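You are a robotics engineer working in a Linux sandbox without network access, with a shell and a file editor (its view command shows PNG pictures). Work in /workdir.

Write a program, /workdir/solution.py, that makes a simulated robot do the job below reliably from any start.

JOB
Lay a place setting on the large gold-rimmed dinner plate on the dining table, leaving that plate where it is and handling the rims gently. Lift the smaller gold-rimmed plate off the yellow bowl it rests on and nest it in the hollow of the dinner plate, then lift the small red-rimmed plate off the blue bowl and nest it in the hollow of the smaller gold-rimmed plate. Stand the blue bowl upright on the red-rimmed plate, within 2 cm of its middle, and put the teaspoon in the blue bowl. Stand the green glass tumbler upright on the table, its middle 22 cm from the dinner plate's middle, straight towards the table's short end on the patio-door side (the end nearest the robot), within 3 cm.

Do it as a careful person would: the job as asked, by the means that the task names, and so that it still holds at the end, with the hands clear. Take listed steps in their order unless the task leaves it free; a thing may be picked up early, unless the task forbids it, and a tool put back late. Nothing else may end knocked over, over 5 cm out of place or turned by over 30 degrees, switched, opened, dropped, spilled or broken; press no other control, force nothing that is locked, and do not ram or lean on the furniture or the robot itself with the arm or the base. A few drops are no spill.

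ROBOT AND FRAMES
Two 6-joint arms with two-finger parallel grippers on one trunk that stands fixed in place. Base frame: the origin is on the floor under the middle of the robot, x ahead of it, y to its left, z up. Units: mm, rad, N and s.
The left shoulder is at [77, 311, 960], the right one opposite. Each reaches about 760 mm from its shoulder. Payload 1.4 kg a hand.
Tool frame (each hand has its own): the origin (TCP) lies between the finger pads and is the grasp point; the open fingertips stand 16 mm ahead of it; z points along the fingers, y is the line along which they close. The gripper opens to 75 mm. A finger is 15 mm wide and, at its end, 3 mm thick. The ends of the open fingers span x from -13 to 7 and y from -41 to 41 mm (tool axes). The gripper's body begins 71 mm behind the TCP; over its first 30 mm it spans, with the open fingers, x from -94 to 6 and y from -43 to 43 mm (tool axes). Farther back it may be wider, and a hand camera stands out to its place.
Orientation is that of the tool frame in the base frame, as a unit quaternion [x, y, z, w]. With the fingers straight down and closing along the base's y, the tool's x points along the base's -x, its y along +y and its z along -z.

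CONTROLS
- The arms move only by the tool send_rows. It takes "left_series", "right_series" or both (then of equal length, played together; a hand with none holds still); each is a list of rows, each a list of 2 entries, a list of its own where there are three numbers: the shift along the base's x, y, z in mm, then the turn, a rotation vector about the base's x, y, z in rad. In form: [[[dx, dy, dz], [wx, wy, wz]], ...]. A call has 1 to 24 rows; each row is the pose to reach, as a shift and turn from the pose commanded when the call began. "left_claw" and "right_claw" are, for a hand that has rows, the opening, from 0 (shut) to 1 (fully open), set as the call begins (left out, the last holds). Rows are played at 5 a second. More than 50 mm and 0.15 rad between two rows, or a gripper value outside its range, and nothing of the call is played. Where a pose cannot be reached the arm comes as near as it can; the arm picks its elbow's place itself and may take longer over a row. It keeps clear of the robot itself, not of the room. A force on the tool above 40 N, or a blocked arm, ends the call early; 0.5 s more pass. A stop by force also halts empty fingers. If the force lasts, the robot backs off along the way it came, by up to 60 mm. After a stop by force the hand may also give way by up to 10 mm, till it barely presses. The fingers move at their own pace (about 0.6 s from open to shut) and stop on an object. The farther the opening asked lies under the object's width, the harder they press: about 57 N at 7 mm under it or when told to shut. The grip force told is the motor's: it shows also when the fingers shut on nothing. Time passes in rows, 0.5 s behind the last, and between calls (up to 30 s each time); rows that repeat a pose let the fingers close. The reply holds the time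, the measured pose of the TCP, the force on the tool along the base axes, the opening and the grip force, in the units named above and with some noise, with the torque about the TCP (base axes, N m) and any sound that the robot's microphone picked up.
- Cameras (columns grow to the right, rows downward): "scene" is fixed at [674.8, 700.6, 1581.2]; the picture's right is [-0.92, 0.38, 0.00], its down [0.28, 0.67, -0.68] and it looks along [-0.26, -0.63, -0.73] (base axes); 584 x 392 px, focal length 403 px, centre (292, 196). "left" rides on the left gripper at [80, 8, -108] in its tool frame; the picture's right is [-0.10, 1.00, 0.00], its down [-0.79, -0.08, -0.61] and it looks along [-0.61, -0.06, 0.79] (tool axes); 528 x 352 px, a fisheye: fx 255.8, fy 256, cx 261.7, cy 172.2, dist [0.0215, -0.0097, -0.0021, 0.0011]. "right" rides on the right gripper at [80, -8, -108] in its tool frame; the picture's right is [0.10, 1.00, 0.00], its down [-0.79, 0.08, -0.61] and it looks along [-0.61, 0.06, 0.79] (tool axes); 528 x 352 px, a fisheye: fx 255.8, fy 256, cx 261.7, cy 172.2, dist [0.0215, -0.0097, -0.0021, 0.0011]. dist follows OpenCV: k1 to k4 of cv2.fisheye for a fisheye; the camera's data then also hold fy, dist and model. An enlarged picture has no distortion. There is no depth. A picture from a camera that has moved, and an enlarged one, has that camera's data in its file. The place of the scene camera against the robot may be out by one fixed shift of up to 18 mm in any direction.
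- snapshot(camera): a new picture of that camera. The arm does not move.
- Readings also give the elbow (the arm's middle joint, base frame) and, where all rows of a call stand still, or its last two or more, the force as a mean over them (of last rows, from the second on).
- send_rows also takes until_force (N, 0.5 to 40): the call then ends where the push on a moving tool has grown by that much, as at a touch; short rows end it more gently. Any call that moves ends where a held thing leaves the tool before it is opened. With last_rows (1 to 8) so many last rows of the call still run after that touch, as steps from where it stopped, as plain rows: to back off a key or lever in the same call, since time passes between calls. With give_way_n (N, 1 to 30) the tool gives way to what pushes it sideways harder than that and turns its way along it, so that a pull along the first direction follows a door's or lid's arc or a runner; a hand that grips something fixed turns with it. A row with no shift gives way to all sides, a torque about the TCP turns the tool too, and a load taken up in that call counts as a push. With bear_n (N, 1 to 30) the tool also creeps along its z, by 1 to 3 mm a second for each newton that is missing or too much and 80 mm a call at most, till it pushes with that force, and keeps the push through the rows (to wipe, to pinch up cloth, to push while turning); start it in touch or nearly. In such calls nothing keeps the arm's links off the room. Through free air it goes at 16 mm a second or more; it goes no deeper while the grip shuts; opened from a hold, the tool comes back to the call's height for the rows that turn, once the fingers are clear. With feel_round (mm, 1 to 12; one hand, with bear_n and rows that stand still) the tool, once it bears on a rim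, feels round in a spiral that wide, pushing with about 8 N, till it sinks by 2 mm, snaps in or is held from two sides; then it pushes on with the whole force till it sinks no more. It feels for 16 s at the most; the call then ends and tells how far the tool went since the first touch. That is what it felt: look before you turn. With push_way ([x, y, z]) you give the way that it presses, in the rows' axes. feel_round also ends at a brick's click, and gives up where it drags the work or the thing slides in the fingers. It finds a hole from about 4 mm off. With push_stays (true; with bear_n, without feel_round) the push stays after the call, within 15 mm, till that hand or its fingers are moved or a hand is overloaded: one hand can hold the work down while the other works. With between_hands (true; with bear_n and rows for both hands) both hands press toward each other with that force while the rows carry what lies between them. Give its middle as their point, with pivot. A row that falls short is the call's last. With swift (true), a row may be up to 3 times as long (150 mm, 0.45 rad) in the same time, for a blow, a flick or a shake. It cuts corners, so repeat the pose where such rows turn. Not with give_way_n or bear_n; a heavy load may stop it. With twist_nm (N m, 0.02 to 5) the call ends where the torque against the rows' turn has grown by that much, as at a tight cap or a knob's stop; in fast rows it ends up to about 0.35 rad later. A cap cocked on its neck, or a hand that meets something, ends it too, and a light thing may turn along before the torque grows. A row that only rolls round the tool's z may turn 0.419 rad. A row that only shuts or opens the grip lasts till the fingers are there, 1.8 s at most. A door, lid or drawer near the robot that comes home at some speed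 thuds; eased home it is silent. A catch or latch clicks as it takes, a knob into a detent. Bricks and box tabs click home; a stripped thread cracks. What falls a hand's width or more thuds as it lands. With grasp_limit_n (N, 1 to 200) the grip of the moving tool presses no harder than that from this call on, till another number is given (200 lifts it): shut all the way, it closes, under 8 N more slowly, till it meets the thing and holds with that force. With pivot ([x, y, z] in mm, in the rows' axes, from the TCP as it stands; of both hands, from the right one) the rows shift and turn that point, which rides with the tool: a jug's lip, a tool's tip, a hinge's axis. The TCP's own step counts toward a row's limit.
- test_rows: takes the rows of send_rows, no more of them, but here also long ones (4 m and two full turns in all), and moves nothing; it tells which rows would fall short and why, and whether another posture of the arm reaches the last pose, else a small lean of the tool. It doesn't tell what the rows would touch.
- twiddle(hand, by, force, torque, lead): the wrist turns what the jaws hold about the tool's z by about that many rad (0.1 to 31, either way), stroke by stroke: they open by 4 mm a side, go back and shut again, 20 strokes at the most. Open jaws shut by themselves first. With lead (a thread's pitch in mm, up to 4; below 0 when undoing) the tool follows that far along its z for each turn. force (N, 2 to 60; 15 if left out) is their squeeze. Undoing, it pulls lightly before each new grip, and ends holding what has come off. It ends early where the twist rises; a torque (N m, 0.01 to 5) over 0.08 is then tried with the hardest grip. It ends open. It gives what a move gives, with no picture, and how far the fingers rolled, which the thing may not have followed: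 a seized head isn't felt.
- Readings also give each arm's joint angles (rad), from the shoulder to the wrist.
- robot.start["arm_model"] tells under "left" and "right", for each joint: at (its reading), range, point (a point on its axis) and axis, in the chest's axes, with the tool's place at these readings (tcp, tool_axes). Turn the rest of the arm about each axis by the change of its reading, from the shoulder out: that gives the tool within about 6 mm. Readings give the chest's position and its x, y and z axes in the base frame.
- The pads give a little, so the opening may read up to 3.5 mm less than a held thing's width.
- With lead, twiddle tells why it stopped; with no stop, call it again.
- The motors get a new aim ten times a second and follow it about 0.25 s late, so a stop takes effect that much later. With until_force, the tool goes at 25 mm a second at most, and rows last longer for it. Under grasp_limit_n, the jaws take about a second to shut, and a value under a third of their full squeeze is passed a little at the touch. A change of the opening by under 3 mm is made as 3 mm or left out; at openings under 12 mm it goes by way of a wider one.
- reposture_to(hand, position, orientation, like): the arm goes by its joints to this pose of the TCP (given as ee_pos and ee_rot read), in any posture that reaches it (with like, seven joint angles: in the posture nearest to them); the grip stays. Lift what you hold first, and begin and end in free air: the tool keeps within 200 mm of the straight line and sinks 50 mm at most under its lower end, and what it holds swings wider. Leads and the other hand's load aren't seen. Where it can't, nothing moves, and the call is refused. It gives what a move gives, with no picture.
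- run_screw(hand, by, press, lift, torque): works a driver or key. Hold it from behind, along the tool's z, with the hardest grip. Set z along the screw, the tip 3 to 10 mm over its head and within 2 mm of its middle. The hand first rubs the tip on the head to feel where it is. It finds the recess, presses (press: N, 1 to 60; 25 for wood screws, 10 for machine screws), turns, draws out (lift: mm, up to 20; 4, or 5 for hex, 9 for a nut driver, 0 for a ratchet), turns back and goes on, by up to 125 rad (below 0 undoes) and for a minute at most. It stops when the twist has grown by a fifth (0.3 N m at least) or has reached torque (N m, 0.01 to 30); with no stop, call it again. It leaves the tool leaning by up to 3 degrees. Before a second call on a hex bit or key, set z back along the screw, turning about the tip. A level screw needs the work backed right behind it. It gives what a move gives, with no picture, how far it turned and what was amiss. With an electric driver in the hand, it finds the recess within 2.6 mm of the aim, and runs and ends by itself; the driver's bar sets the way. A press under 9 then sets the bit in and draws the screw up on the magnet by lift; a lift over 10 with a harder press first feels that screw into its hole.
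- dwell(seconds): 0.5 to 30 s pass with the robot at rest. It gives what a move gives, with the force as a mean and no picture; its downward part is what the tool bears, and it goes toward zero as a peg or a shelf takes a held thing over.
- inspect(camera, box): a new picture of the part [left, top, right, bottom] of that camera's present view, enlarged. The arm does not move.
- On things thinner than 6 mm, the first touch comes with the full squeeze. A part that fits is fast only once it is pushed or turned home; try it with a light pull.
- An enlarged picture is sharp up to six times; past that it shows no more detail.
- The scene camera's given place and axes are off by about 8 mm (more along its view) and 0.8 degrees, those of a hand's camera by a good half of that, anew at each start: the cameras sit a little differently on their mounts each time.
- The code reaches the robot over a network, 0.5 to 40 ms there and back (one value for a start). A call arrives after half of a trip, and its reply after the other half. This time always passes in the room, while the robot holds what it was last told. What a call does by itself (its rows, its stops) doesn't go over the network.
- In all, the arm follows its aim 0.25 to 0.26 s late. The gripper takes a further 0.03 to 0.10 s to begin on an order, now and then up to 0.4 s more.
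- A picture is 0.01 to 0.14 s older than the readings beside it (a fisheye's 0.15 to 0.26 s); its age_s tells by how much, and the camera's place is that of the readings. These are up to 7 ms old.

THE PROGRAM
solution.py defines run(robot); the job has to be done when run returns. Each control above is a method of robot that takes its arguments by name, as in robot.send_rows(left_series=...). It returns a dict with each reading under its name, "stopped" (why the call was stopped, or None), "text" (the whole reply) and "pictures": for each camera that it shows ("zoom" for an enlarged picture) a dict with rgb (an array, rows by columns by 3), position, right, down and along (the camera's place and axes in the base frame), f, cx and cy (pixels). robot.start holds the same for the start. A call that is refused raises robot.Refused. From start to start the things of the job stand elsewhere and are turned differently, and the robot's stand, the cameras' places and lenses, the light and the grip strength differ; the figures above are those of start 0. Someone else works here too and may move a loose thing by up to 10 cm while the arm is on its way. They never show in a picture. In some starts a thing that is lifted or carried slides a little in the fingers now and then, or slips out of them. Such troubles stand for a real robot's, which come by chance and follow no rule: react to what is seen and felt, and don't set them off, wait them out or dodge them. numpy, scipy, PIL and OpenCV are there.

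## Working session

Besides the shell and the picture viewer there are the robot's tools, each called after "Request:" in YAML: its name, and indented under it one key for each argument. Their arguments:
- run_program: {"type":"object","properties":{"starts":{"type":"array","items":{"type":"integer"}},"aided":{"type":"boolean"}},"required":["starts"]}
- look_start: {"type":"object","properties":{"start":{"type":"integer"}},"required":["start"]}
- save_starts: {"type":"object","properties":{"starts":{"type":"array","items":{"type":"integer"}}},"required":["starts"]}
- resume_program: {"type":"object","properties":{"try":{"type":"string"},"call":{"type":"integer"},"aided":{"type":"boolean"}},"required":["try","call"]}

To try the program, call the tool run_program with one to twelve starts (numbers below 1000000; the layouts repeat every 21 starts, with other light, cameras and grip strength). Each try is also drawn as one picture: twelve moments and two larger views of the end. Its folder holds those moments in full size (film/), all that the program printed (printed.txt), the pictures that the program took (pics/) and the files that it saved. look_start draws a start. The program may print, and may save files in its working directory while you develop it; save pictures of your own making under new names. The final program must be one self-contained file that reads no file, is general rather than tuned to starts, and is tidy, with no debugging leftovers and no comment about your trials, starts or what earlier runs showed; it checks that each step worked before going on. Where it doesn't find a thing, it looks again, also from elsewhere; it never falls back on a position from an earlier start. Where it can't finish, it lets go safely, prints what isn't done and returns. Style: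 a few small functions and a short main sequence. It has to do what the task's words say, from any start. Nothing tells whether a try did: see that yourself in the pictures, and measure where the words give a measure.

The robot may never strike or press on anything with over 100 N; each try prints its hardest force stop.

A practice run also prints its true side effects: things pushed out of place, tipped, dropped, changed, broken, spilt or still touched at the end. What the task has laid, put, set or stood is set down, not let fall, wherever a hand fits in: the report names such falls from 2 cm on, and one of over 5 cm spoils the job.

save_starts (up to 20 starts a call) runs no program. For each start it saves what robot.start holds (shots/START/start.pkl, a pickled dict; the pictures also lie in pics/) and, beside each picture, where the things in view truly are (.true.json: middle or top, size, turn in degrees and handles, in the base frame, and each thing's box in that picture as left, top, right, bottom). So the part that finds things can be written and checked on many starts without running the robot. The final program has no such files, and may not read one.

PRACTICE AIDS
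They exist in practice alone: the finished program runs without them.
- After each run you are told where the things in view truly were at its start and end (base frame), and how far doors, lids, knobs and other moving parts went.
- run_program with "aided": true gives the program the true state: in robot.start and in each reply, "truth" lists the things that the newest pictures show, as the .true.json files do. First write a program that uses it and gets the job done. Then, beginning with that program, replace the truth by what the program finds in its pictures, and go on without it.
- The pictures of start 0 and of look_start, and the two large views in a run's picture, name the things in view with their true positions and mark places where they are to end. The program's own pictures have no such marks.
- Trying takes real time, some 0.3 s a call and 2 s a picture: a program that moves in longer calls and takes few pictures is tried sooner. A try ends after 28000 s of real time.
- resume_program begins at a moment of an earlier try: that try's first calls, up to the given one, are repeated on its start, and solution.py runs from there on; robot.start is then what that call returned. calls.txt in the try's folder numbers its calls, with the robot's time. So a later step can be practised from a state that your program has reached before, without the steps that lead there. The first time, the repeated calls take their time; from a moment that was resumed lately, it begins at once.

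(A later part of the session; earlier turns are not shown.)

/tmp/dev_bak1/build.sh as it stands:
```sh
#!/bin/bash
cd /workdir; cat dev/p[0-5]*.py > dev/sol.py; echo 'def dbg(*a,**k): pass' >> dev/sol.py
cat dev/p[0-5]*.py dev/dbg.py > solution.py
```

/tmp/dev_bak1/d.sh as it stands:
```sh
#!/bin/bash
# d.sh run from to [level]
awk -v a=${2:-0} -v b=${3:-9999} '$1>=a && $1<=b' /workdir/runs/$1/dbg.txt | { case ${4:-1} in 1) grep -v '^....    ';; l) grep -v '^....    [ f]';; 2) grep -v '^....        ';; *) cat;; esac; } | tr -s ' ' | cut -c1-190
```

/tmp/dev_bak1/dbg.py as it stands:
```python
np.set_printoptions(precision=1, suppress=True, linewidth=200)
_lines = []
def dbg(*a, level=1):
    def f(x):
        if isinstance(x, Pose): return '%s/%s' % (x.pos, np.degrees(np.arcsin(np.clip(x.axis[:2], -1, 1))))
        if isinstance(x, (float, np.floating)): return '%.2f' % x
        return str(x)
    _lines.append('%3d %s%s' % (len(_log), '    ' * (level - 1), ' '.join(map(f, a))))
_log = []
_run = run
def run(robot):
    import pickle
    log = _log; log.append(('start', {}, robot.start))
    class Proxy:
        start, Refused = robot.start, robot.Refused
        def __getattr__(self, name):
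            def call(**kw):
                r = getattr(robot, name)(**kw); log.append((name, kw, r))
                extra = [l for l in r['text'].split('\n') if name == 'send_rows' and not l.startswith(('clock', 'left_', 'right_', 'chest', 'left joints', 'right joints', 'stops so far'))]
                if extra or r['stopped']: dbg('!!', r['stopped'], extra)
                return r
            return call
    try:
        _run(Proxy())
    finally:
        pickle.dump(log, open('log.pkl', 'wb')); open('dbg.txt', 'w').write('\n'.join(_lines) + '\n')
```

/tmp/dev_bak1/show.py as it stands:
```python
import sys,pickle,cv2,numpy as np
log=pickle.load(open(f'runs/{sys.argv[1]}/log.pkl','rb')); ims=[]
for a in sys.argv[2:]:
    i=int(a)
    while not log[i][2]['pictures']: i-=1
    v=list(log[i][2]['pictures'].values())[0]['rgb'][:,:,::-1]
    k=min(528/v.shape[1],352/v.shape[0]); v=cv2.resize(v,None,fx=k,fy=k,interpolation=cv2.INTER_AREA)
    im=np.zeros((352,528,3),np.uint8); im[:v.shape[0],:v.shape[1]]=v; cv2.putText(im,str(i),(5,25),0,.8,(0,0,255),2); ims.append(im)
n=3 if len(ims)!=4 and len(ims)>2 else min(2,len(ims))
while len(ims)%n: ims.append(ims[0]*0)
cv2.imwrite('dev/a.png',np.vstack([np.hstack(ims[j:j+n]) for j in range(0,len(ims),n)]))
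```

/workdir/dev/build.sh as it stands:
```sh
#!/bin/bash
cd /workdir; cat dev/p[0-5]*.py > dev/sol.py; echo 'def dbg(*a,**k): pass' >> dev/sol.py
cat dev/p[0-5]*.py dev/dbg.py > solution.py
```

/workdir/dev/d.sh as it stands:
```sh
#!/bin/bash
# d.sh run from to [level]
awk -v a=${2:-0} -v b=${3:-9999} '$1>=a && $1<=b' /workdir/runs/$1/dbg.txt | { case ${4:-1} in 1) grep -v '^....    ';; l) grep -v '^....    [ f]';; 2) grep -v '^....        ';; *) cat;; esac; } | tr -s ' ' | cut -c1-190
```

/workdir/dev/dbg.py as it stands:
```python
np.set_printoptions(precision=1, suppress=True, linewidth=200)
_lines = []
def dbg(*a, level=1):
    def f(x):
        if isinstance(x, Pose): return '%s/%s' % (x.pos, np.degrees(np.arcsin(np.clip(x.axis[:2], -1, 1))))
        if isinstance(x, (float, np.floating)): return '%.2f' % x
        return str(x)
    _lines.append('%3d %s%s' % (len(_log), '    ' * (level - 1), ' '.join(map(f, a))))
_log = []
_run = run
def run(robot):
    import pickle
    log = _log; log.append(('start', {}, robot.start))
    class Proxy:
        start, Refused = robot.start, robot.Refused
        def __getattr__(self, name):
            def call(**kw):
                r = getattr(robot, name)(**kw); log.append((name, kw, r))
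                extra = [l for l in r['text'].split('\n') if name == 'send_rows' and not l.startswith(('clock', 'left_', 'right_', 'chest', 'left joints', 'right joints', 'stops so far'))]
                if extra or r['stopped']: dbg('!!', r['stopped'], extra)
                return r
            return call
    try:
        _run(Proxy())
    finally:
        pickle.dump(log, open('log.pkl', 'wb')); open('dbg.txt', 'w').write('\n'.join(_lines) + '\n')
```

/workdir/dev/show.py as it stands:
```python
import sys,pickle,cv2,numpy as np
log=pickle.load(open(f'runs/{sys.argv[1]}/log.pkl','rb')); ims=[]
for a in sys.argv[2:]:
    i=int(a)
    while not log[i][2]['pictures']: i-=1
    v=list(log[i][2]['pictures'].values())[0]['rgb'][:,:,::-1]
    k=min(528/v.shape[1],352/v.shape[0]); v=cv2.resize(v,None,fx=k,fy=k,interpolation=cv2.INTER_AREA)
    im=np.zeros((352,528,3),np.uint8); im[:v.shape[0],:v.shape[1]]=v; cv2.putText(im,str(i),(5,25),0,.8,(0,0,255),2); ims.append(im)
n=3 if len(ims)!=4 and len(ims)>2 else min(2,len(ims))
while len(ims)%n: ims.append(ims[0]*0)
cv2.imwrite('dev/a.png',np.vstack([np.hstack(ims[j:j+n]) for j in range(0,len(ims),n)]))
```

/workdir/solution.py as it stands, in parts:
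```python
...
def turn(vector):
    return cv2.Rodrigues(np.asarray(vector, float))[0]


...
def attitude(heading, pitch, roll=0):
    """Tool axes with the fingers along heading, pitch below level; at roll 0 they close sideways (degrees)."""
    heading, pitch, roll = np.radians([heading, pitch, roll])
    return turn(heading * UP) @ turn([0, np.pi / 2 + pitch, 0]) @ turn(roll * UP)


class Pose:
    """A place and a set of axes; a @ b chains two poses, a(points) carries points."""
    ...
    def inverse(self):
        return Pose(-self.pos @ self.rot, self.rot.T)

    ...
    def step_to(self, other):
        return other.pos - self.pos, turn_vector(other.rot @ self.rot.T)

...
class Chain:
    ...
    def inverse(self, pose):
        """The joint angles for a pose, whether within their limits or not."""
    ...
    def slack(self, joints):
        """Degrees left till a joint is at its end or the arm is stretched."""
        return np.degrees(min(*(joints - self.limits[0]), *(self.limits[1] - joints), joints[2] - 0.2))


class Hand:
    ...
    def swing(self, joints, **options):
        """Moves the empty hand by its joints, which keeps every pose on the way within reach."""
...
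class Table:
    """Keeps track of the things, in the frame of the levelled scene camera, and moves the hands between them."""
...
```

Request:
run_program:
  starts: [125,131,132,133,134,135,136,137,138,139,140,146]

```text
start 125: the program ran to its end; ended at 398 s after 277 calls; force stops 0; side effects: none; picture: runs/023_start125/film.png
truly, at the start (base frame, mm): gold rimmed dessert plate middle [580.0, 220.0, 859.0], turned -180.0 degrees; gold rimmed dinner plate middle [604.0, -78.0, 781.0], turned 180.0 degrees; holiday side plate middle [580.0, -309.0, 834.0], turned -180.0 degrees; blue cereal bowl middle [580.0, -310.0, 802.0], turned -180.0 degrees; green juice tumbler middle [331.0, -292.0, 813.0], turned 136.0 degrees; teaspoon middle [425.0, 205.0, 773.0], turned 64.0 degrees; yellow latte bowl middle [580.0, 220.0, 810.0], turned -180.0 degrees; pewter centerpiece dish middle [570.0, 650.0, 810.0], turned -180.0 degrees
truly, at the end (base frame, mm): gold rimmed dessert plate middle [604.0, -76.0, 782.0], turned 158.0 degrees; gold rimmed dinner plate middle [604.0, -78.0, 781.0], turned -180.0 degrees; holiday side plate middle [607.0, -76.0, 785.0], turned 161.0 degrees; blue cereal bowl middle [600.0, -72.0, 813.0], turned -180.0 degrees; green juice tumbler middle [609.0, -297.0, 813.0], turned 135.0 degrees; teaspoon middle [605.0, -97.0, 821.0], turned 75.0 degrees
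The place is laid.

start 131: the program ran to its end; ended at 287 s after 208 calls; force stops 0; side effects: none; picture: runs/023_start131/film.png
truly, at the start (base frame, mm): gold rimmed dessert plate middle [530.0, 320.0, 859.0], turned -180.0 degrees; gold rimmed dinner plate middle [495.0, 97.0, 781.0], turned 180.0 degrees; holiday side plate middle [530.0, -209.0, 834.0], turned -180.0 degrees; blue cereal bowl middle [530.0, -210.0, 802.0], turned -180.0 degrees; green juice tumbler middle [308.0, 48.0, 813.0], turned -21.0 degrees; teaspoon middle [368.0, 315.0, 773.0], turned 99.0 degrees; pewter centerpiece dish middle [520.0, 750.0, 810.0], turned -180.0 degrees; yellow latte bowl middle [530.0, 320.0, 810.0], turned -180.0 degrees
truly, at the end (base frame, mm): gold rimmed dessert plate middle [495.0, 96.0, 782.0], turned 161.0 degrees; gold rimmed dinner plate middle [495.0, 97.0, 781.0], turned 180.0 degrees; holiday side plate middle [493.0, 97.0, 785.0], turned -163.0 degrees; blue cereal bowl middle [492.0, 98.0, 813.0], turned 174.0 degrees; green juice tumbler middle [499.0, -120.0, 813.0], turned -18.0 degrees; teaspoon middle [491.0, 78.0, 820.0], turned 90.0 degrees; yellow latte bowl middle [530.0, 320.0, 810.0], turned 180.0 degrees
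The place is laid.

start 132: the program ran to its end; ended at 287 s after 208 calls; force stops 0; side effects: none; picture: runs/023_start132/film.png
truly, at the start (base frame, mm): gold rimmed dessert plate middle [480.0, 220.0, 859.0], turned -180.0 degrees; gold rimmed dinner plate middle [449.0, -75.0, 781.0], turned 180.0 degrees; holiday side plate middle [480.0, -309.0, 834.0], turned -180.0 degrees; blue cereal bowl middle [480.0, -310.0, 802.0], turned -180.0 degrees; green juice tumbler middle [341.0, -295.0, 813.0], turned 16.0 degrees; teaspoon middle [282.0, 172.0, 773.0], turned -114.0 degrees; yellow latte bowl middle [480.0, 220.0, 810.0], turned -180.0 degrees; pewter centerpiece dish middle [470.0, 650.0, 810.0], turned -180.0 degrees; red ceramic tree middle [780.0, 250.0, 880.0], turned -180.0 degrees
truly, at the end (base frame, mm): gold rimmed dessert plate middle [447.0, -75.0, 782.0], turned 148.0 degrees; gold rimmed dinner plate middle [449.0, -75.0, 781.0], turned -180.0 degrees; holiday side plate middle [446.0, -73.0, 785.0], turned -151.0 degrees; blue cereal bowl middle [445.0, -73.0, 813.0], turned -179.0 degrees; green juice tumbler middle [453.0, -292.0, 813.0], turned 15.0 degrees; teaspoon middle [465.0, -76.0, 820.0], turned 172.0 degrees; yellow latte bowl middle [480.0, 220.0, 810.0], turned 179.0 degrees; pewter centerpiece dish middle [470.0, 650.0, 810.0], turned -180.0 degrees
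The place is laid.

start 133: the program ran to its end; ended at 306 s after 218 calls; force stops 0; side effects: none; picture: runs/023_start133/film.png
truly, at the start (base frame, mm): gold rimmed dessert plate middle [580.0, 270.0, 859.0], turned -180.0 degrees; gold rimmed dinner plate middle [613.0, -15.0, 781.0], turned 180.0 degrees; holiday side plate middle [580.0, -259.0, 834.0], turned -180.0 degrees; blue cereal bowl middle [580.0, -260.0, 802.0], turned -180.0 degrees; green juice tumbler middle [435.0, -218.0, 813.0], turned -80.0 degrees; teaspoon middle [390.0, 257.0, 773.0], turned -155.0 degrees; yellow latte bowl middle [580.0, 270.0, 810.0], turned -180.0 degrees; pewter centerpiece dish middle [570.0, 700.0, 810.0], turned -180.0 degrees
truly, at the end (base frame, mm): gold rimmed dessert plate middle [612.0, -15.0, 782.0], turned 160.0 degrees; gold rimmed dinner plate middle [613.0, -15.0, 781.0], turned 180.0 degrees; holiday side plate middle [613.0, -16.0, 785.0], turned 171.0 degrees; blue cereal bowl middle [607.0, -15.0, 813.0], turned -177.0 degrees; green juice tumbler middle [614.0, -234.0, 813.0], turned -76.0 degrees; teaspoon middle [624.0, -26.0, 821.0], turned 148.0 degrees; yellow latte bowl middle [580.0, 270.0, 810.0], turned 180.0 degrees
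The place is laid.

start 134: the program ran to its end; ended at 310 s after 221 calls; force stops 0; side effects: none; picture: runs/023_start134/film.png
truly, at the start (base frame, mm): gold rimmed dessert plate middle [530.0, 270.0, 859.0], turned -180.0 degrees; gold rimmed dinner plate middle [544.0, -14.0, 781.0], turned 180.0 degrees; holiday side plate middle [530.0, -259.0, 834.0], turned -180.0 degrees; blue cereal bowl middle [530.0, -260.0, 802.0], turned -180.0 degrees; green juice tumbler middle [349.0, -168.0, 813.0], turned 118.0 degrees; teaspoon middle [379.0, 226.0, 773.0], turned -123.0 degrees; yellow latte bowl middle [530.0, 270.0, 810.0], turned -180.0 degrees; pewter centerpiece dish middle [520.0, 700.0, 810.0], turned -180.0 degrees; red ceramic tree middle [830.0, 300.0, 880.0], turned -180.0 degrees
truly, at the end (base frame, mm): gold rimmed dessert plate middle [542.0, -14.0, 782.0], turned 149.0 degrees; gold rimmed dinner plate middle [544.0, -14.0, 781.0], turned -180.0 degrees; holiday side plate middle [544.0, -13.0, 785.0], turned -177.0 degrees; blue cereal bowl middle [544.0, -11.0, 813.0], turned 178.0 degrees; green juice tumbler middle [549.0, -234.0, 813.0], turned 117.0 degrees; teaspoon middle [565.0, -6.0, 821.0], turned -160.0 degrees; yellow latte bowl middle [530.0, 270.0, 810.0], turned 180.0 degrees
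The place is laid.

start 135: the program ran to its end; ended at 344 s after 246 calls; force stops 0; side effects: none; picture: runs/023_start135/film.png
truly, at the start (base frame, mm): gold rimmed dessert plate middle [530.0, 320.0, 859.0], turned -180.0 degrees; gold rimmed dinner plate middle [602.0, 65.0, 781.0], turned 180.0 degrees; holiday side plate middle [530.0, -209.0, 834.0], turned -180.0 degrees; blue cereal bowl middle [530.0, -210.0, 802.0], turned -180.0 degrees; green juice tumbler middle [291.0, -156.0, 813.0], turned 178.0 degrees; teaspoon middle [301.0, 320.0, 773.0], turned 120.0 degrees; pewter centerpiece dish middle [520.0, 750.0, 810.0], turned -180.0 degrees; yellow latte bowl middle [530.0, 320.0, 810.0], turned -180.0 degrees
truly, at the end (base frame, mm): gold rimmed dessert plate middle [601.0, 63.0, 782.0], turned 162.0 degrees; gold rimmed dinner plate middle [602.0, 65.0, 781.0], turned 180.0 degrees; holiday side plate middle [603.0, 62.0, 785.0], turned -179.0 degrees; blue cereal bowl middle [604.0, 63.0, 813.0], turned 178.0 degrees; green juice tumbler middle [609.0, -151.0, 813.0], turned 178.0 degrees; teaspoon middle [618.0, 47.0, 820.0], turned 125.0 degrees; yellow latte bowl middle [530.0, 320.0, 810.0], turned 180.0 degrees
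Setback with the teaspoon: stopped in row 9 (left hand): the held thing left the tool; the commanded pose is now the measured one
The place is laid.

start 136: the program ran to its end; ended at 328 s after 230 calls; force stops 0; side effects: none; picture: runs/023_start136/film.png
truly, at the start (base frame, mm): gold rimmed dessert plate middle [530.0, 220.0, 859.0], turned -180.0 degrees; gold rimmed dinner plate middle [520.0, -9.0, 781.0], turned 180.0 degrees; holiday side plate middle [530.0, -309.0, 834.0], turned -180.0 degrees; blue cereal bowl middle [530.0, -310.0, 802.0], turned -180.0 degrees; green juice tumbler middle [393.0, -239.0, 813.0], turned -11.0 degrees; teaspoon middle [322.0, 2.0, 773.0], turned 119.0 degrees; yellow latte bowl middle [530.0, 220.0, 810.0], turned -180.0 degrees; pewter centerpiece dish middle [520.0, 650.0, 810.0], turned -180.0 degrees; red ceramic tree middle [830.0, 250.0, 880.0], turned -180.0 degrees
truly, at the end (base frame, mm): gold rimmed dessert plate middle [519.0, -8.0, 782.0], turned 156.0 degrees; gold rimmed dinner plate middle [520.0, -9.0, 781.0], turned -180.0 degrees; holiday side plate middle [520.0, -8.0, 785.0], turned -180.0 degrees; blue cereal bowl middle [520.0, -12.0, 813.0], turned -179.0 degrees; green juice tumbler middle [515.0, -232.0, 813.0], turned -12.0 degrees; teaspoon middle [542.0, -31.0, 823.0], turned 125.0 degrees; yellow latte bowl middle [530.0, 220.0, 810.0], turned 180.0 degrees; pewter centerpiece dish middle [520.0, 650.0, 810.0], turned -180.0 degrees
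Setback with the teaspoon: stopped in row 5 (right hand): the held thing left the tool; the commanded pose is now the measured one
The place is laid.

start 137: the program ran to its end; ended at 414 s after 306 calls; force stops 0; side effects: tea spoon was dropped, not set down; teaspoon was let fall 7 cm into its place; picture: runs/023_start137/film.png
truly, at the start (base frame, mm): gold rimmed dessert plate middle [480.0, 270.0, 859.0], turned -180.0 degrees; gold rimmed dinner plate middle [465.0, -24.0, 781.0], turned 180.0 degrees; holiday side plate middle [480.0, -259.0, 834.0], turned -180.0 degrees; blue cereal bowl middle [480.0, -260.0, 802.0], turned -180.0 degrees; green juice tumbler middle [273.0, -225.0, 813.0], turned -106.0 degrees; teaspoon middle [285.0, 280.0, 773.0], turned -97.0 degrees; yellow latte bowl middle [480.0, 270.0, 810.0], turned -180.0 degrees; red ceramic tree middle [780.0, 300.0, 880.0], turned -180.0 degrees; pewter centerpiece dish middle [470.0, 700.0, 810.0], turned -180.0 degrees
truly, at the end (base frame, mm): gold rimmed dessert plate middle [464.0, -23.0, 782.0], turned 148.0 degrees; gold rimmed dinner plate middle [465.0, -24.0, 781.0], turned -180.0 degrees; holiday side plate middle [463.0, -25.0, 785.0], turned -168.0 degrees; blue cereal bowl middle [462.0, -26.0, 813.0], turned -158.0 degrees; green juice tumbler middle [467.0, -241.0, 813.0], turned -106.0 degrees; teaspoon middle [209.0, 287.0, 772.0], turned -88.0 degrees; yellow latte bowl middle [480.0, 270.0, 810.0], turned 180.0 degrees; pewter centerpiece dish middle [470.0, 700.0, 810.0], turned -180.0 degrees
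Setback with the teaspoon: stopped in row 11 (left hand): the held thing left the tool; the commanded pose is now the measured one
Setback with the teaspoon: the teaspoon is not in the fingers
Setback with the teaspoon: the teaspoon is not in the fingers
Setback with the teaspoon: the teaspoon is not in the fingers
Setback with the teaspoon: the teaspoon is not in the fingers
Not in place: teaspoon.

start 138: the program ran to its end; ended at 282 s after 204 calls; force stops 0; side effects: none; picture: runs/023_start138/film.png
truly, at the start (base frame, mm): gold rimmed dessert plate middle [530.0, 220.0, 859.0], turned -180.0 degrees; gold rimmed dinner plate middle [457.0, -8.0, 781.0], turned 180.0 degrees; holiday side plate middle [530.0, -309.0, 834.0], turned -180.0 degrees; blue cereal bowl middle [530.0, -310.0, 802.0], turned -180.0 degrees; green juice tumbler middle [391.0, -269.0, 813.0], turned -59.0 degrees; teaspoon middle [335.0, 237.0, 773.0], turned 174.0 degrees; yellow latte bowl middle [530.0, 220.0, 810.0], turned -180.0 degrees; pewter centerpiece dish middle [520.0, 650.0, 810.0], turned -180.0 degrees; red ceramic tree middle [830.0, 250.0, 880.0], turned -180.0 degrees
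truly, at the end (base frame, mm): gold rimmed dessert plate middle [455.0, -9.0, 782.0], turned 160.0 degrees; gold rimmed dinner plate middle [457.0, -8.0, 781.0], turned 180.0 degrees; holiday side plate middle [456.0, -11.0, 785.0], turned -178.0 degrees; blue cereal bowl middle [455.0, -11.0, 813.0], turned -172.0 degrees; green juice tumbler middle [458.0, -226.0, 813.0], turned -60.0 degrees; teaspoon middle [475.0, -15.0, 821.0], turned 171.0 degrees; yellow latte bowl middle [530.0, 220.0, 810.0], turned 180.0 degrees
The place is laid.

start 139: the program ran to its end; ended at 332 s after 225 calls; force stops 0; side effects: none; picture: runs/023_start139/film.png
truly, at the start (base frame, mm): gold rimmed dessert plate middle [530.0, 320.0, 859.0], turned -180.0 degrees; gold rimmed dinner plate middle [525.0, 56.0, 781.0], turned 180.0 degrees; holiday side plate middle [530.0, -209.0, 834.0], turned -180.0 degrees; blue cereal bowl middle [530.0, -210.0, 802.0], turned -180.0 degrees; green juice tumbler middle [312.0, -79.0, 813.0], turned -96.0 degrees; teaspoon middle [316.0, 204.0, 773.0], turned -72.0 degrees; pewter centerpiece dish middle [520.0, 750.0, 810.0], turned -180.0 degrees; yellow latte bowl middle [530.0, 320.0, 810.0], turned -180.0 degrees
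truly, at the end (base frame, mm): gold rimmed dessert plate middle [524.0, 55.0, 782.0], turned 148.0 degrees; gold rimmed dinner plate middle [525.0, 56.0, 781.0], turned -180.0 degrees; holiday side plate middle [525.0, 58.0, 785.0], turned -178.0 degrees; blue cereal bowl middle [522.0, 55.0, 813.0], turned 179.0 degrees; green juice tumbler middle [531.0, -166.0, 813.0], turned -96.0 degrees; teaspoon middle [532.0, 74.0, 821.0], turned -111.0 degrees; yellow latte bowl middle [530.0, 320.0, 810.0], turned 180.0 degrees
The place is laid.

start 140: the program ran to its end; ended at 299 s after 228 calls; force stops 0; side effects: none; picture: runs/023_start140/film.png
truly, at the start (base frame, mm): gold rimmed dessert plate middle [479.0, 271.0, 859.0], turned -180.0 degrees; gold rimmed dinner plate middle [551.0, 23.0, 781.0], turned 180.0 degrees; holiday side plate middle [480.0, -259.0, 834.0], turned -180.0 degrees; blue cereal bowl middle [480.0, -260.0, 802.0], turned -180.0 degrees; green juice tumbler middle [233.0, -41.0, 813.0], turned -136.0 degrees; teaspoon middle [288.0, 180.0, 773.0], turned -177.0 degrees; yellow latte bowl middle [480.0, 270.0, 810.0], turned -180.0 degrees; red ceramic tree middle [780.0, 300.0, 880.0], turned -180.0 degrees; pewter centerpiece dish middle [470.0, 700.0, 810.0], turned -180.0 degrees
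truly, at the end (base frame, mm): gold rimmed dessert plate middle [550.0, 24.0, 782.0], turned 169.0 degrees; gold rimmed dinner plate middle [551.0, 23.0, 781.0], turned 180.0 degrees; holiday side plate middle [550.0, 25.0, 785.0], turned -179.0 degrees; blue cereal bowl middle [547.0, 26.0, 813.0], turned 180.0 degrees; green juice tumbler middle [549.0, -193.0, 813.0], turned -135.0 degrees; dining table top [740.0, 775.0, 770.0], turned -180.0 degrees; teaspoon middle [569.0, 25.0, 820.0], turned -172.0 degrees; yellow latte bowl middle [480.0, 270.0, 810.0], turned 180.0 degrees
The place is laid.

start 146: the program ran to its end; ended at 1162 s after 872 calls; force stops 0; side effects: none; picture: runs/023_start146/film.png
truly, at the start (base frame, mm): gold rimmed dessert plate middle [580.0, 220.0, 859.0], turned -180.0 degrees; gold rimmed dinner plate middle [604.0, -78.0, 781.0], turned 180.0 degrees; holiday side plate middle [580.0, -309.0, 834.0], turned -180.0 degrees; blue cereal bowl middle [580.0, -310.0, 802.0], turned -180.0 degrees; green juice tumbler middle [331.0, -292.0, 813.0], turned 136.0 degrees; teaspoon middle [425.0, 205.0, 773.0], turned 64.0 degrees; yellow latte bowl middle [580.0, 220.0, 810.0], turned -180.0 degrees; pewter centerpiece dish middle [570.0, 650.0, 810.0], turned -180.0 degrees
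truly, at the end (base frame, mm): gold rimmed dessert plate middle [604.0, -74.0, 782.0], turned 158.0 degrees; gold rimmed dinner plate middle [604.0, -78.0, 781.0], turned 180.0 degrees; holiday side plate middle [606.0, -78.0, 785.0], turned 154.0 degrees; blue cereal bowl middle [605.0, -79.0, 813.0], turned -180.0 degrees; green juice tumbler middle [601.0, -296.0, 813.0], turned 135.0 degrees; teaspoon middle [425.0, 205.0, 773.0], turned 64.0 degrees; yellow latte bowl middle [580.0, 220.0, 810.0], turned -180.0 degrees
Setback with the teaspoon: the teaspoon is not where it was seen
Setback with the teaspoon: the teaspoon is not where it was seen
Setback with the teaspoon: the teaspoon is not where it was seen
Setback with the teaspoon: the teaspoon is not in the fingers
Setback with the teaspoon: the teaspoon is not in the fingers
Not in place: teaspoon.
```

```bash
cd /workdir; cat > dev/sp.sh <<'E'
#!/bin/bash
bash /workdir/dev/d.sh $1 ${2:-0} ${3:-9999} 2 | grep "teaspoon\|spoon tip\|learn" | sed 's/ 770. *\]\/\[0. 0.\]/]/; s/find teaspoon//; s/sd \[.*\]//; s/stopped in row.*//' | tr -s ' ' | tr '\n' ';' | cut -c1-${4:-3000}; echo
E
bash dev/sp.sh 023_start137 125 215; bash dev/sp.sh 023_start146 165 330
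```

```text
139 [256.4 272.] 0.56;140 [254. 273.9] 0.81;142 PLAN teaspoon left 19.56 [(-96, 80), (10, 61)] 914.40;145 [251.8 274.9] 0.79;145 learn left miss [ 2.3 -1. -0. ] [ 0. -0.] seen 0.79 chi 0.45;147 [254.6 273.9] 0.75;152 at spoon tip [247.7 258.8 769.8] pitch 78.72 w 12.20 F [-2. 3.2 11.4];154 shut spoon tip [246.7 258.6 770.1] pitch 78.63 w 7.40 F [-0.5 1.3 2.5];166 [183.6 279.] 0.73;168 PLAN teaspoon left 59.24 [(-88, 80), (20, 61)] 894.38;171 [177.7 281.3] 0.73;171 learn left miss [ 5.8 -2.3 0. ] [ 0. -0.] seen 0.73 chi 4.18;176 [181.8 277.9] 0.72;182 at spoon tip [230.6 282.1 826.3] pitch 76.12 w 10.00 F [-2. -0.2 -0.2];184 shut spoon tip [244.4 290.3 880.3] pitch 74.58 w 0.00 F [ 1.2 -0.9 -1.8];184 SETBACK the teaspoon is not in the fingers;195 [186. 275.7] 0.73;197 PLAN teaspoon left 59.65 [(-87, 80), (20, 61)] 894.53;200 [182.8 279.6] 0.74;200 learn left miss [ 3.2 -3.8 0. ] [ 0. -0.] seen 0.74 chi 7.58;205 [185.7 278.1] 0.73;211 at spoon tip [234.5 276.7 833.8] pitch 76.19 w 0.00 F [ 4.9 -0.1 0.6];213 shut spoon tip [251.4 284.1 893.6] pitch 74.94 w 0.00 F [ 0.4 -0.5 -1.7];213 SETBACK the teaspoon is not in the fingers;

165 [327.5 381.2] 0.43;166 [250.5 430.6] 0.54;167 [262.6 426.9] 0.53;168 [250.8 430.9] 0.52;174 [251.3 430.9] 0.55;175 [262.6 426.9] 0.54;176 [251.6 429.8] 0.53;177 [187.3 293.1] 0.49;178 [232.9 355.7] 0.61;179 [ 639.8 -363.5] 0.41;180 [ 567.9 -430.5] 0.43;181 [537. 13.8] 0.48;182 [565.2 22.1] 0.48;183 [510. 353.4] 0.40;184 [509.8 350.] 0.38;185 [196.8 286.7] 0.53;186 [235.5 354.5] 0.59;187 [ 568.2 -430.4] 0.46;188 [ 569.8 -425.2] 0.45;189 [ 212.5 -434.2] 0.46;190 [ 213.3 -438.2] 0.47;191 [441.4 202.9] 0.40;192 [445.5 199.4] 0.44;193 [195.8 287.3] 0.49;194 [234.2 355.3] 0.60;196 PLAN teaspoon left 156.19 [(-24, 90), (-23, 37)] 900.08;198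 [340.3 384.2] 0.41;199 [250.4 430.2] 0.54;200 [196.4 287.3] 0.53;201 [234. 355.1] 0.61;203 [203.1 300.1] 0.49;204 [251.8 429.8] 0.55;205 [196.5 287.5] 0.53;206 [236.8 353.5] 0.60;212 [251.8 429.8] 0.55;213 [196. 286.4] 0.54;214 [234.6 355.5] 0.60;215 [180.5 291.3] 0.48;216 [239.6 352.3] 0.62;217 [ 643.2 -361.2] 0.42;218 [ 568.4 -430.7] 0.44;219 [224.8 21.7] 0.45;220 [229.5 23.3] 0.40;221 [511.3 352.3] 0.39;222 [508.2 349.5] 0.38;223 [195.1 288.9] 0.52;224 [233.4 355.7] 0.62;225 [ 568.2 -430.4] 0.47;226 [ 569.8 -425.2] 0.45;227 [ 556.7 -145.9] 0.45;228 [ 600.6 -167.7] 0.43;229 [446.7 200.] 0.40;230 [445.9 199.3] 0.45;231 [196.7 287.8] 0.49;232 [235.9 354.3] 0.61;234 PLAN teaspoon left 155.05 [(-24, 90), (-23, 37)] 899.90;236 [340.6 378.9] 0.42;237 [251.1 430.4] 0.54;238 [262.7 427.4] 0.54;239 [237.8 353.5] 0.57;245 [250.6 430.6] 0.55;246 [262.4 426.9] 0.54;247 [251.6 430.1] 0.54;248 [180.5 291.3] 0.48;249 [239.6 352.4] 0.61;250 [ 639.8 -363.5] 0.41;251 [ 569.1 -431.] 0.43;252 [537. 12.5] 0.48;253 [569.4 27.1] 0.47;254 [510.6 352.8] 0.39;255 [564.3 319.1] 0.41;256 [194.3 288.7] 0.52;257 [237.4 352.6] 0.61;258 [ 568.2 -430.4] 0.47;259 [ 569.3 -430.6] 0.45;260 [ 553.3 -144.5] 0.45;261 [ 603.1 -167.2] 0.44;262 [545. 474.8] 0.41;263 [543.2 468.5] 0.43;264 [196.1 286.8] 0.49;265 [238.3 353.1] 0.60;267 PLAN teaspoon left 154.96 [(-24, 90), (-23, 37)] 899.96;269 [208.4 303.5] 0.53;270 [251.2 430.4] 0.53;271 [262. 427.2] 0.54;272 [251.7 430.1] 0.53;278 [251.7 430.2] 0.54;279 [262.9 426.8] 0.55;280 [250.7 430.] 0.54;281 [187. 293.] 0.49;282 [236.4 353.8] 0.62;283 [ 643.2 -361.2] 0.42;284 [ 567.5 -425.6] 0.44;285 [224.5 23.6] 0.45;286 [264.1 16.3] 0.42;287 [510.6 352.8] 0.39;288 [512.9 349.7] 0.37;289 [196.6 287.9] 0.51;290 [233.5 355.5] 0.62;291 [ 568.2 -430.4] 0.46;292 [ 569.3 -430.6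] 0.46;293 [ 557.6 -144.2] 0.45;294 [ 601. -167.4] 0.44;295 [470.3 467.9] 0.45;296 [524.6 474.7] 0.42;297 [196.6 286.6] 0.50;298 [232.1 356.9] 0.60;300 PLAN teaspoon left 155.57 [(-24, 90), (-23, 37)] 900.05;302 [205.5 297.9] 0.50;303 [250.9 430.5] 0.54;304 [254.9 429.6] 0.56;305 [236.1 354.1] 0.57;306 SETBACK the teaspoon is not where it was seen;313 [250.9 430.5] 0.54;314 [260.8 428.3] 0.55;315 [251. 429.] 0.52;316 [187. 293.] 0.49;317 [240.3 352.] 0.61;318 [ 643.2 -361.2] 0.42;319 [ 567.5 -425.6] 0.44;320 [537.3 11.9] 0.48;321 [582.5 28.1] 0
```

```bash
cd /workdir; python3 dev/show.py 023_start146 176 177 191 197; cp dev/a.png dev/b.png; python3 dev/show.py 023_start137 165 170 175; bash dev/d.sh 023_start137 168 186 3
```

```text
168 PLAN teaspoon left 59.24 [(-88, 80), (20, 61)] 894.38
170 !! None ["left hand out of reach, approached as far as the arm can: row 11 (row 11: the arm would meet the robot's body; short by 4.0 mm and 0.035 rad)"]
170 ANCHOR (array([5.3, 2.9, 6.8]), array([ 0. , -0. , -0.1]))
171 find teaspoon [177.7 281.3 770. ]/[0. 0.] 0.73
171 learn left miss [ 5.8 -2.3 0. ] [ 0. -0.] seen 0.73 sd [ 1.8 28.7 92.4] chi 4.18
171 errors [-20.1 -3.5 -0.2] [ 1.3 -0.4 0.1 1.5 3.4 1.2]
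172 !! None ["left hand out of reach, approached as far as the arm can: row 1 (row 1: the arm would meet the robot's body; short by 13.0 mm and 0.035 rad)"]
172 go [ -8.9 -6.1 -32.2] [-0.6 2. 3.3] [-0.7 -2.3 1.5] 57.00
173 go [-16.3 -6.9 -18.7] [-1.6 4.8 1. ] [-2.7 1.2 2.7] 28.10
174 go [-17.3 -6.3 -19.4] [-1.6 4.9 0.6] [ 0.3 -0.1 2.8] 28.10
175 go [-16.5 -7. -18.8] [-1.7 4.9 0.8] [1. 0. 0.9] 28.10
176 find teaspoon [181.8 277.9 770. ]/[0. 0.] 0.72
177 go [-14.8 -7.1 -20. ] [-1.6 4.9 0.8] [-0.8 0.5 1. ] 28.10
178 go [-14.2 -5.7 -20.5] [-1.3 4.8 0.7] [-0.9 0.5 2.3] 28.10
179 go [-13.9 -6. -19.5] [-1.3 4.6 0.8] [0.6 0. 2.8] 28.10
180 go [-14.8 -6.3 -20.1] [-2. 4.7 0.4] [0. 0.9 0.8] 28.10
181 go [-12.5 -4.5 -17.3] [-1.1 3.8 0.7] [-4.1 0.3 -0.9] 28.10
182 go [-15.9 -5.1 -18.4] [-1.5 4.2 0.7] [-2. -0.2 -0.2] 10.00
182 at spoon tip [230.6 282.1 826.3] pitch 76.12 w 10.00 F [-2. -0.2 -0.2]
184 shut spoon tip [244.4 290.3 880.3] pitch 74.58 w 0.00 F [ 1.2 -0.9 -1.8]
184 SETBACK the teaspoon is not in the fingers
186 go [-10.8 -8.1 -32.8] [-1.3 2.5 3.2] [ 0.1 -1.1 -2.2] 20.00
```

View /workdir/dev/b.png

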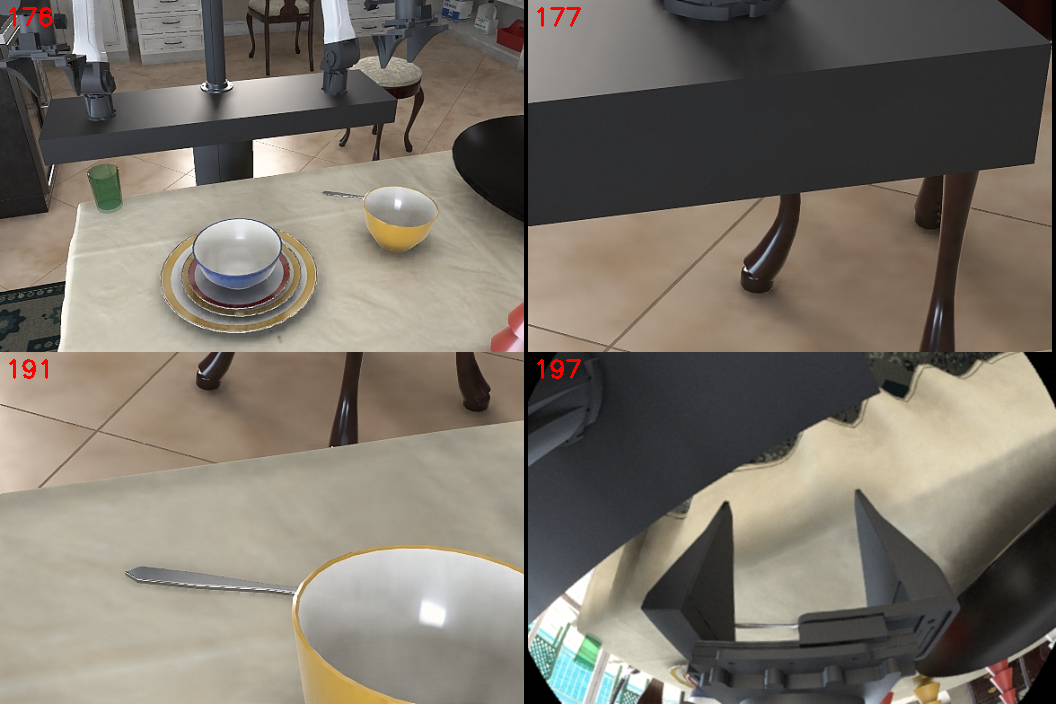

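View /workdir/dev/a.png

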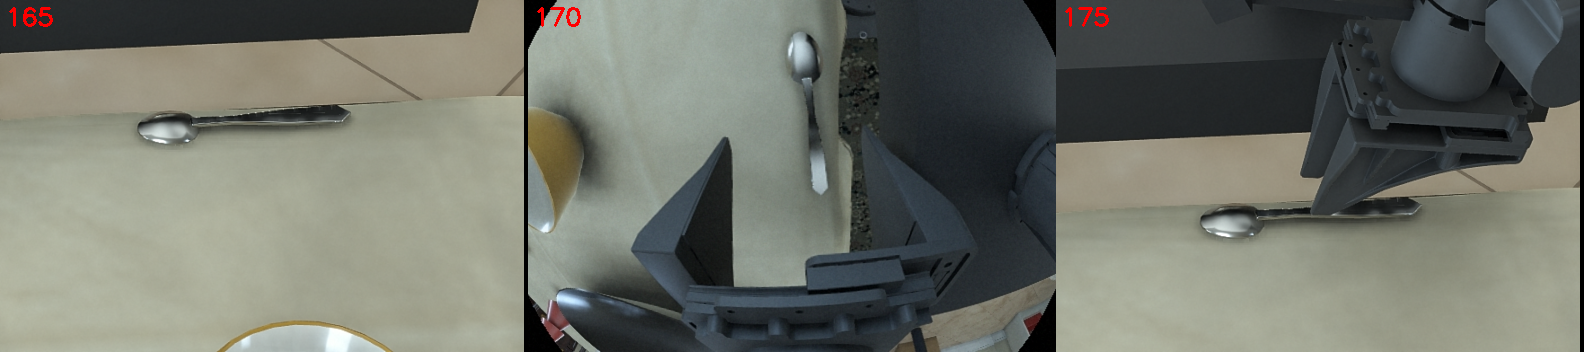

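```bash
cd /workdir; grep -h '!! None' runs/02*/dbg.txt runs/01[4689]*/dbg.txt | sed 's/[0-9.]\+/N/g' | sort | uniq -c | sort -rn | cut -c1-260 | head; grep '!! None' runs/02*/dbg.txt | sed 's/runs.//; s/.dbg.txt//; s/!! None.*can://' | cut -c1-170 | head -30; python3 - <<'E'
import pickle,numpy as np
np.set_printoptions(precision=2,suppress=True,linewidth=200)
log=pickle.load(open('runs/023_start137/log.pkl','rb'))
for i in list(range(168,175))+list(range(197,203)):
    n,kw,r=log[i]
    if n=='send_rows': print(i,r['clock'],r['left_ee_pos'],r['left_gripper_width'],r['left_joint angles'], len(kw.get('left_series',[])),np.array(kw.get('left_series',[[0]*6])).reshape(-1,6)[[0,-1],:3].ravel())
print(log[171][2].keys())
E
```

```text
      8 N !! None ["left hand out of reach, approached as far as the arm can: row N (row N: the arm would meet the robot's body; short by N mm and N rad)"]
      1  N !! None ['left hand out of reach, approached as far as the arm can: row N (row N: joint N at its end (N is at the shoulder); short by N mm and N rad)']
021_start110: 62  row 4 (row 4: joint 4 at its end (1 is at the shoulder); short by 3.0 mm and 0.035 rad)']
023_start137:170  row 11 (row 11: the arm would meet the robot's body; short by 4.0 mm and 0.035 rad)"]
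023_start137:172  row 1 (row 1: the arm would meet the robot's body; short by 13.0 mm and 0.035 rad)"]
023_start137:199  row 13 (row 13: the arm would meet the robot's body; short by 5.0 mm and 0.035 rad)"]
023_start137:201  row 1 (row 1: the arm would meet the robot's body; short by 14.0 mm and 0.035 rad)"]
023_start137:226  row 12 (row 12: the arm would meet the robot's body; short by 3.0 mm and 0.017 rad)"]
023_start137:228  row 1 (row 1: the arm would meet the robot's body; short by 16.0 mm and 0.035 rad)"]
023_start137:253  row 13 (row 13: the arm would meet the robot's body; short by 7.0 mm and 0.035 rad)"]
023_start137:255  row 1 (row 1: the arm would meet the robot's body; short by 12.0 mm and 0.035 rad)"]
168 233.4 [247.2, 318.7, 904.0] 75.1 [-0.279, -0.232, 0.0, 2.332, 0.967, 1.536, 0.689] 13 [ -2.8   -4.78  -7.91 -22.93 -44.27 -99.74]
169 236.1 [216.1, 287.3, 836.5] 75.1 [-0.304, -0.258, 0.0, 2.676, 0.724, 1.464, 1.236] 12 [ -3.25  -4.19  -9.22 -36.32 -34.07 -73.7 ]
171 238.0 [216.0, 287.4, 836.4] 57.0 [-0.305, -0.258, 0.0, 2.676, 0.724, 1.464, 1.236] 3 [ -5.17  -3.48 -11.42 -12.29  -7.75 -34.5 ]
172 239.1 [223.6, 288.1, 823.2] 28.1 [-0.302, -0.25, 0.0, 2.735, 0.599, 1.463, 1.281] 3 [ 15.75   4.74   7.98   6.59  -0.11 -13.57]
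173 240.2 [224.6, 287.5, 824.0] 28.1 [-0.297, -0.253, 0.0, 2.733, 0.602, 1.463, 1.293] 3 [13.65  5.28 13.32 -0.05  0.16 -0.07]
174 241.4 [223.8, 288.2, 823.4] 28.1 [-0.3, -0.251, 0.0, 2.735, 0.599, 1.463, 1.285] 3 [14.41  4.91 13.89 -0.12  0.42 -0.17]
197 271.3 [256.1, 322.2, 920.4] 75.1 [-0.288, -0.206, 0.0, 2.246, 1.03, 1.527, 0.658] 15 [  14.66    0.78   -2.94  -21.92  -49.23 -108.17]
198 274.4 [216.7, 286.0, 838.1] 75.1 [-0.288, -0.26, 0.0, 2.669, 0.742, 1.475, 1.278] 14 [ -3.35  -4.29  -9.6  -46.84 -40.27 -90.27]
200 277.4 [216.6, 285.5, 837.7] 28.1 [-0.288, -0.258, 0.0, 2.669, 0.738, 1.471, 1.276] 3 [ -4.99  -3.55 -11.96 -11.68  -8.11 -36.35]
201 278.5 [224.4, 284.8, 824.8] 28.1 [-0.276, -0.255, 0.0, 2.73, 0.614, 1.468, 1.328] 3 [ 15.52   4.27   9.15   6.69  -0.44 -13.36]
202 279.6 [223.5, 285.0, 824.7] 28.1 [-0.279, -0.258, 0.0, 2.731, 0.614, 1.468, 1.33] 3 [13.67  3.95 14.78  0.27  0.66  0.17]
dict_keys(['stopped', 'text', 'clock', 'left_ee_pos', 'left_ee_rot', 'left_wrist_force', 'left_wrist_torque', 'left_gripper_width', 'left_grip_force', 'left_joint angles', 'left_elbow', 'left hand out of reach, approached as far as the arm can', 'right_ee_pos', 'right_ee_rot', 'right_wrist_force', 'right_wrist_torque', 'right_gripper_width', 'right_grip_force', 'right_joint angles', 'right_elbow', "left joints allow a turn about the tool's z of", 'chest position', 'chest axes', 'pictures'])
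```

```bash
cd /workdir; cat dev/p[0-5]*.py > solution.py; cat >> solution.py <<'E'
def dbg(*a,**k): pass
def run(robot):
    import pickle
    table=Table(robot); hand=table.hands[0]; out=[]
    for y in (420,311,220,100):
        for heading,pitch,roll in ((-90,80,0),(-90,80,20),(-90,80,-20),(-45,80,0),(0,90,0),(0,110,0),(0,70,0),(45,80,0),(80,90,0)):
            rot=turn(np.radians(roll)*attitude(heading,0)[:,2])@attitude(heading,pitch)
            top=Pose([360,y,960],rot)
            if hand.chain.slack(hand.chain.inverse(top))<2: continue
            hand.swing(hand.chain.inverse(top),opening=28)
            xs=np.arange(330,160,-8)
            rows=[hand.aim.step_to(Pose([x,y,786],rot)) for x in xs]
            r=robot.test_rows(left_series=np.array(rows).tolist())
            out.append((y,heading,pitch,roll,xs,r['text']))
    pickle.dump(out,open('probe.pkl','wb'))
E
```

```text
(no output)
```

Request:
run_program:
  starts: [0]
  aided: true

```text
start 0: the program ran to its end; ended at 83 s after 44 calls; force stops 0; side effects: none; picture: runs/024_start0/film.png
truly, at the start (base frame, mm): gold rimmed dessert plate middle [530.0, 320.0, 859.0], turned -180.0 degrees; gold rimmed dinner plate middle [614.0, 19.0, 781.0], turned 180.0 degrees; holiday side plate middle [530.0, -209.0, 834.0], turned -180.0 degrees; blue cereal bowl middle [530.0, -210.0, 802.0], turned -180.0 degrees; green juice tumbler middle [311.0, -146.0, 813.0], turned 94.0 degrees; teaspoon middle [357.0, 115.0, 773.0], turned -21.0 degrees; yellow latte bowl middle [530.0, 320.0, 810.0], turned -180.0 degrees; pewter centerpiece dish middle [520.0, 750.0, 810.0], turned -180.0 degrees
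truly, at the end (base frame, mm): gold rimmed dessert plate middle [530.0, 320.0, 859.0], turned -180.0 degrees; gold rimmed dinner plate middle [614.0, 19.0, 781.0], turned 180.0 degrees; holiday side plate middle [530.0, -209.0, 834.0], turned -180.0 degrees; blue cereal bowl middle [530.0, -210.0, 802.0], turned -180.0 degrees; green juice tumbler middle [311.0, -146.0, 813.0], turned 94.0 degrees; teaspoon middle [357.0, 115.0, 773.0], turned -21.0 degrees; yellow latte bowl middle [530.0, 320.0, 810.0], turned -180.0 degrees
```

```bash
cd /workdir; bash dev/build.sh; python3 - <<'E'
import pickle,glob
for y,h,p,r,xs,t in pickle.load(open(glob.glob('runs/024*/probe.pkl')[0],'rb')): print(y,h,p,r,t[:170].replace('\n',' '))
E
```

```text
420 -90 80 20 left hand would fall short: row 5, 6, 7, 8, 9, 10, 11, 12, 13, 14, 15, 16, 17, 18, 19, 20, 21, 22 (row 5: joint 6 at its end (1 is at the shoulder); short by 10.0 mm and 
420 -45 80 0 left hand would fall short: row 18, 19, 20, 21, 22 (row 18: the arm would meet the robot's body; short by 10.0 mm and 0.0 rad; no clear posture reaches the last pose from
420 0 70 0 left hand would fall short: row 7, 8, 9, 10, 11, 12, 13, 14, 15, 16, 17, 18, 19, 20, 21, 22 (row 7: the arm would meet the robot's body; short by 9.0 mm and 0.0 rad; no c
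420 45 80 0 left hand would fall short: row 18, 19, 20, 21, 22 (row 18: the arm would meet the robot's body; short by 8.0 mm and 0.0 rad; no clear posture reaches the last pose from 
311 -90 80 0 left hand would fall short: row 18, 19, 20, 21, 22 (row 18: the arm would meet the robot's body; short by 10.0 mm and 0.0 rad; no clear posture reaches the last pose from
311 -90 80 20 left hand would fall short: row 14, 15, 16, 17, 18, 19, 20, 21, 22 (row 14: the arm would meet the robot's body; short by 10.0 mm and 0.0 rad; no clear posture reaches th
311 -45 80 0 left hand would fall short: row 18, 19, 20, 21, 22 (row 18: the arm would meet the robot's body; short by 10.0 mm and 0.0 rad; no clear posture reaches the last pose from
311 0 70 0 left hand would fall short: row 7, 8, 9, 10, 11, 12, 13, 14, 15, 16, 17, 18, 19, 20, 21, 22 (row 7: the arm would meet the robot's body; short by 9.0 mm and 0.0 rad; no c
311 45 80 0 left hand would fall short: row 18, 19, 20, 21, 22 (row 18: the arm would meet the robot's body; short by 10.0 mm and 0.0 rad; no clear posture reaches the last pose from
311 80 90 0 left hand would fall short: row 17, 18, 19, 20, 21, 22 (row 17: the arm would meet the robot's body; short by 4.0 mm and 0.0 rad; no clear posture reaches the last pose f
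220 -90 80 0 left hand would fall short: row 18, 19, 20, 21, 22 (row 18: the arm would meet the robot's body; short by 10.0 mm and 0.0 rad; no clear posture reaches the last pose from
220 -90 80 20 left hand would fall short: row 14, 15, 16, 17, 18, 19, 20, 21, 22 (row 14: the arm would meet the robot's body; short by 11.0 mm and 0.0 rad; no clear posture reaches th
220 -45 80 0 left hand would fall short: row 18, 19, 20, 21, 22 (row 18: the arm would meet the robot's body; short by 10.0 mm and 0.0 rad; no clear posture reaches the last pose from
220 0 70 0 left hand would fall short: row 7, 8, 9, 10, 11, 12, 13, 14, 15, 16, 17, 18, 19, 20, 21, 22 (row 7: the arm would meet the robot's body; short by 9.0 mm and 0.0 rad; no c
220 45 80 0 left hand would fall short: row 18, 19, 20, 21, 22 (row 18: the arm would meet the robot's body; short by 10.0 mm and 0.0 rad; no clear posture reaches the last pose from
220 80 90 0 left hand would fall short: row 17, 18, 19, 20, 21, 22 (row 17: the arm would meet the robot's body; short by 4.0 mm and 0.0 rad; no clear posture reaches the last pose f
100 -90 80 0 left hand would fall short: row 17, 18, 19, 20, 21, 22 (row 17: the arm would meet the robot's body; short by 3.0 mm and 0.0 rad; no clear posture reaches the last pose f
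100 -90 80 20 left hand would fall short: row 14, 15, 16, 17, 18, 19, 20, 21, 22 (row 14: the arm would meet the robot's body; short by 10.0 mm and 0.0 rad; no clear posture reaches th
100 -45 80 0 left hand would fall short: row 18, 19, 20, 21, 22 (row 18: the arm would meet the robot's body; short by 10.0 mm and 0.0 rad; no clear posture reaches the last pose from
100 0 70 0 left hand would fall short: row 7, 8, 9, 10, 11, 12, 13, 14, 15, 16, 17, 18, 19, 20, 21, 22 (row 7: the arm would meet the robot's body; short by 8.0 mm and 0.0 rad; no c
```

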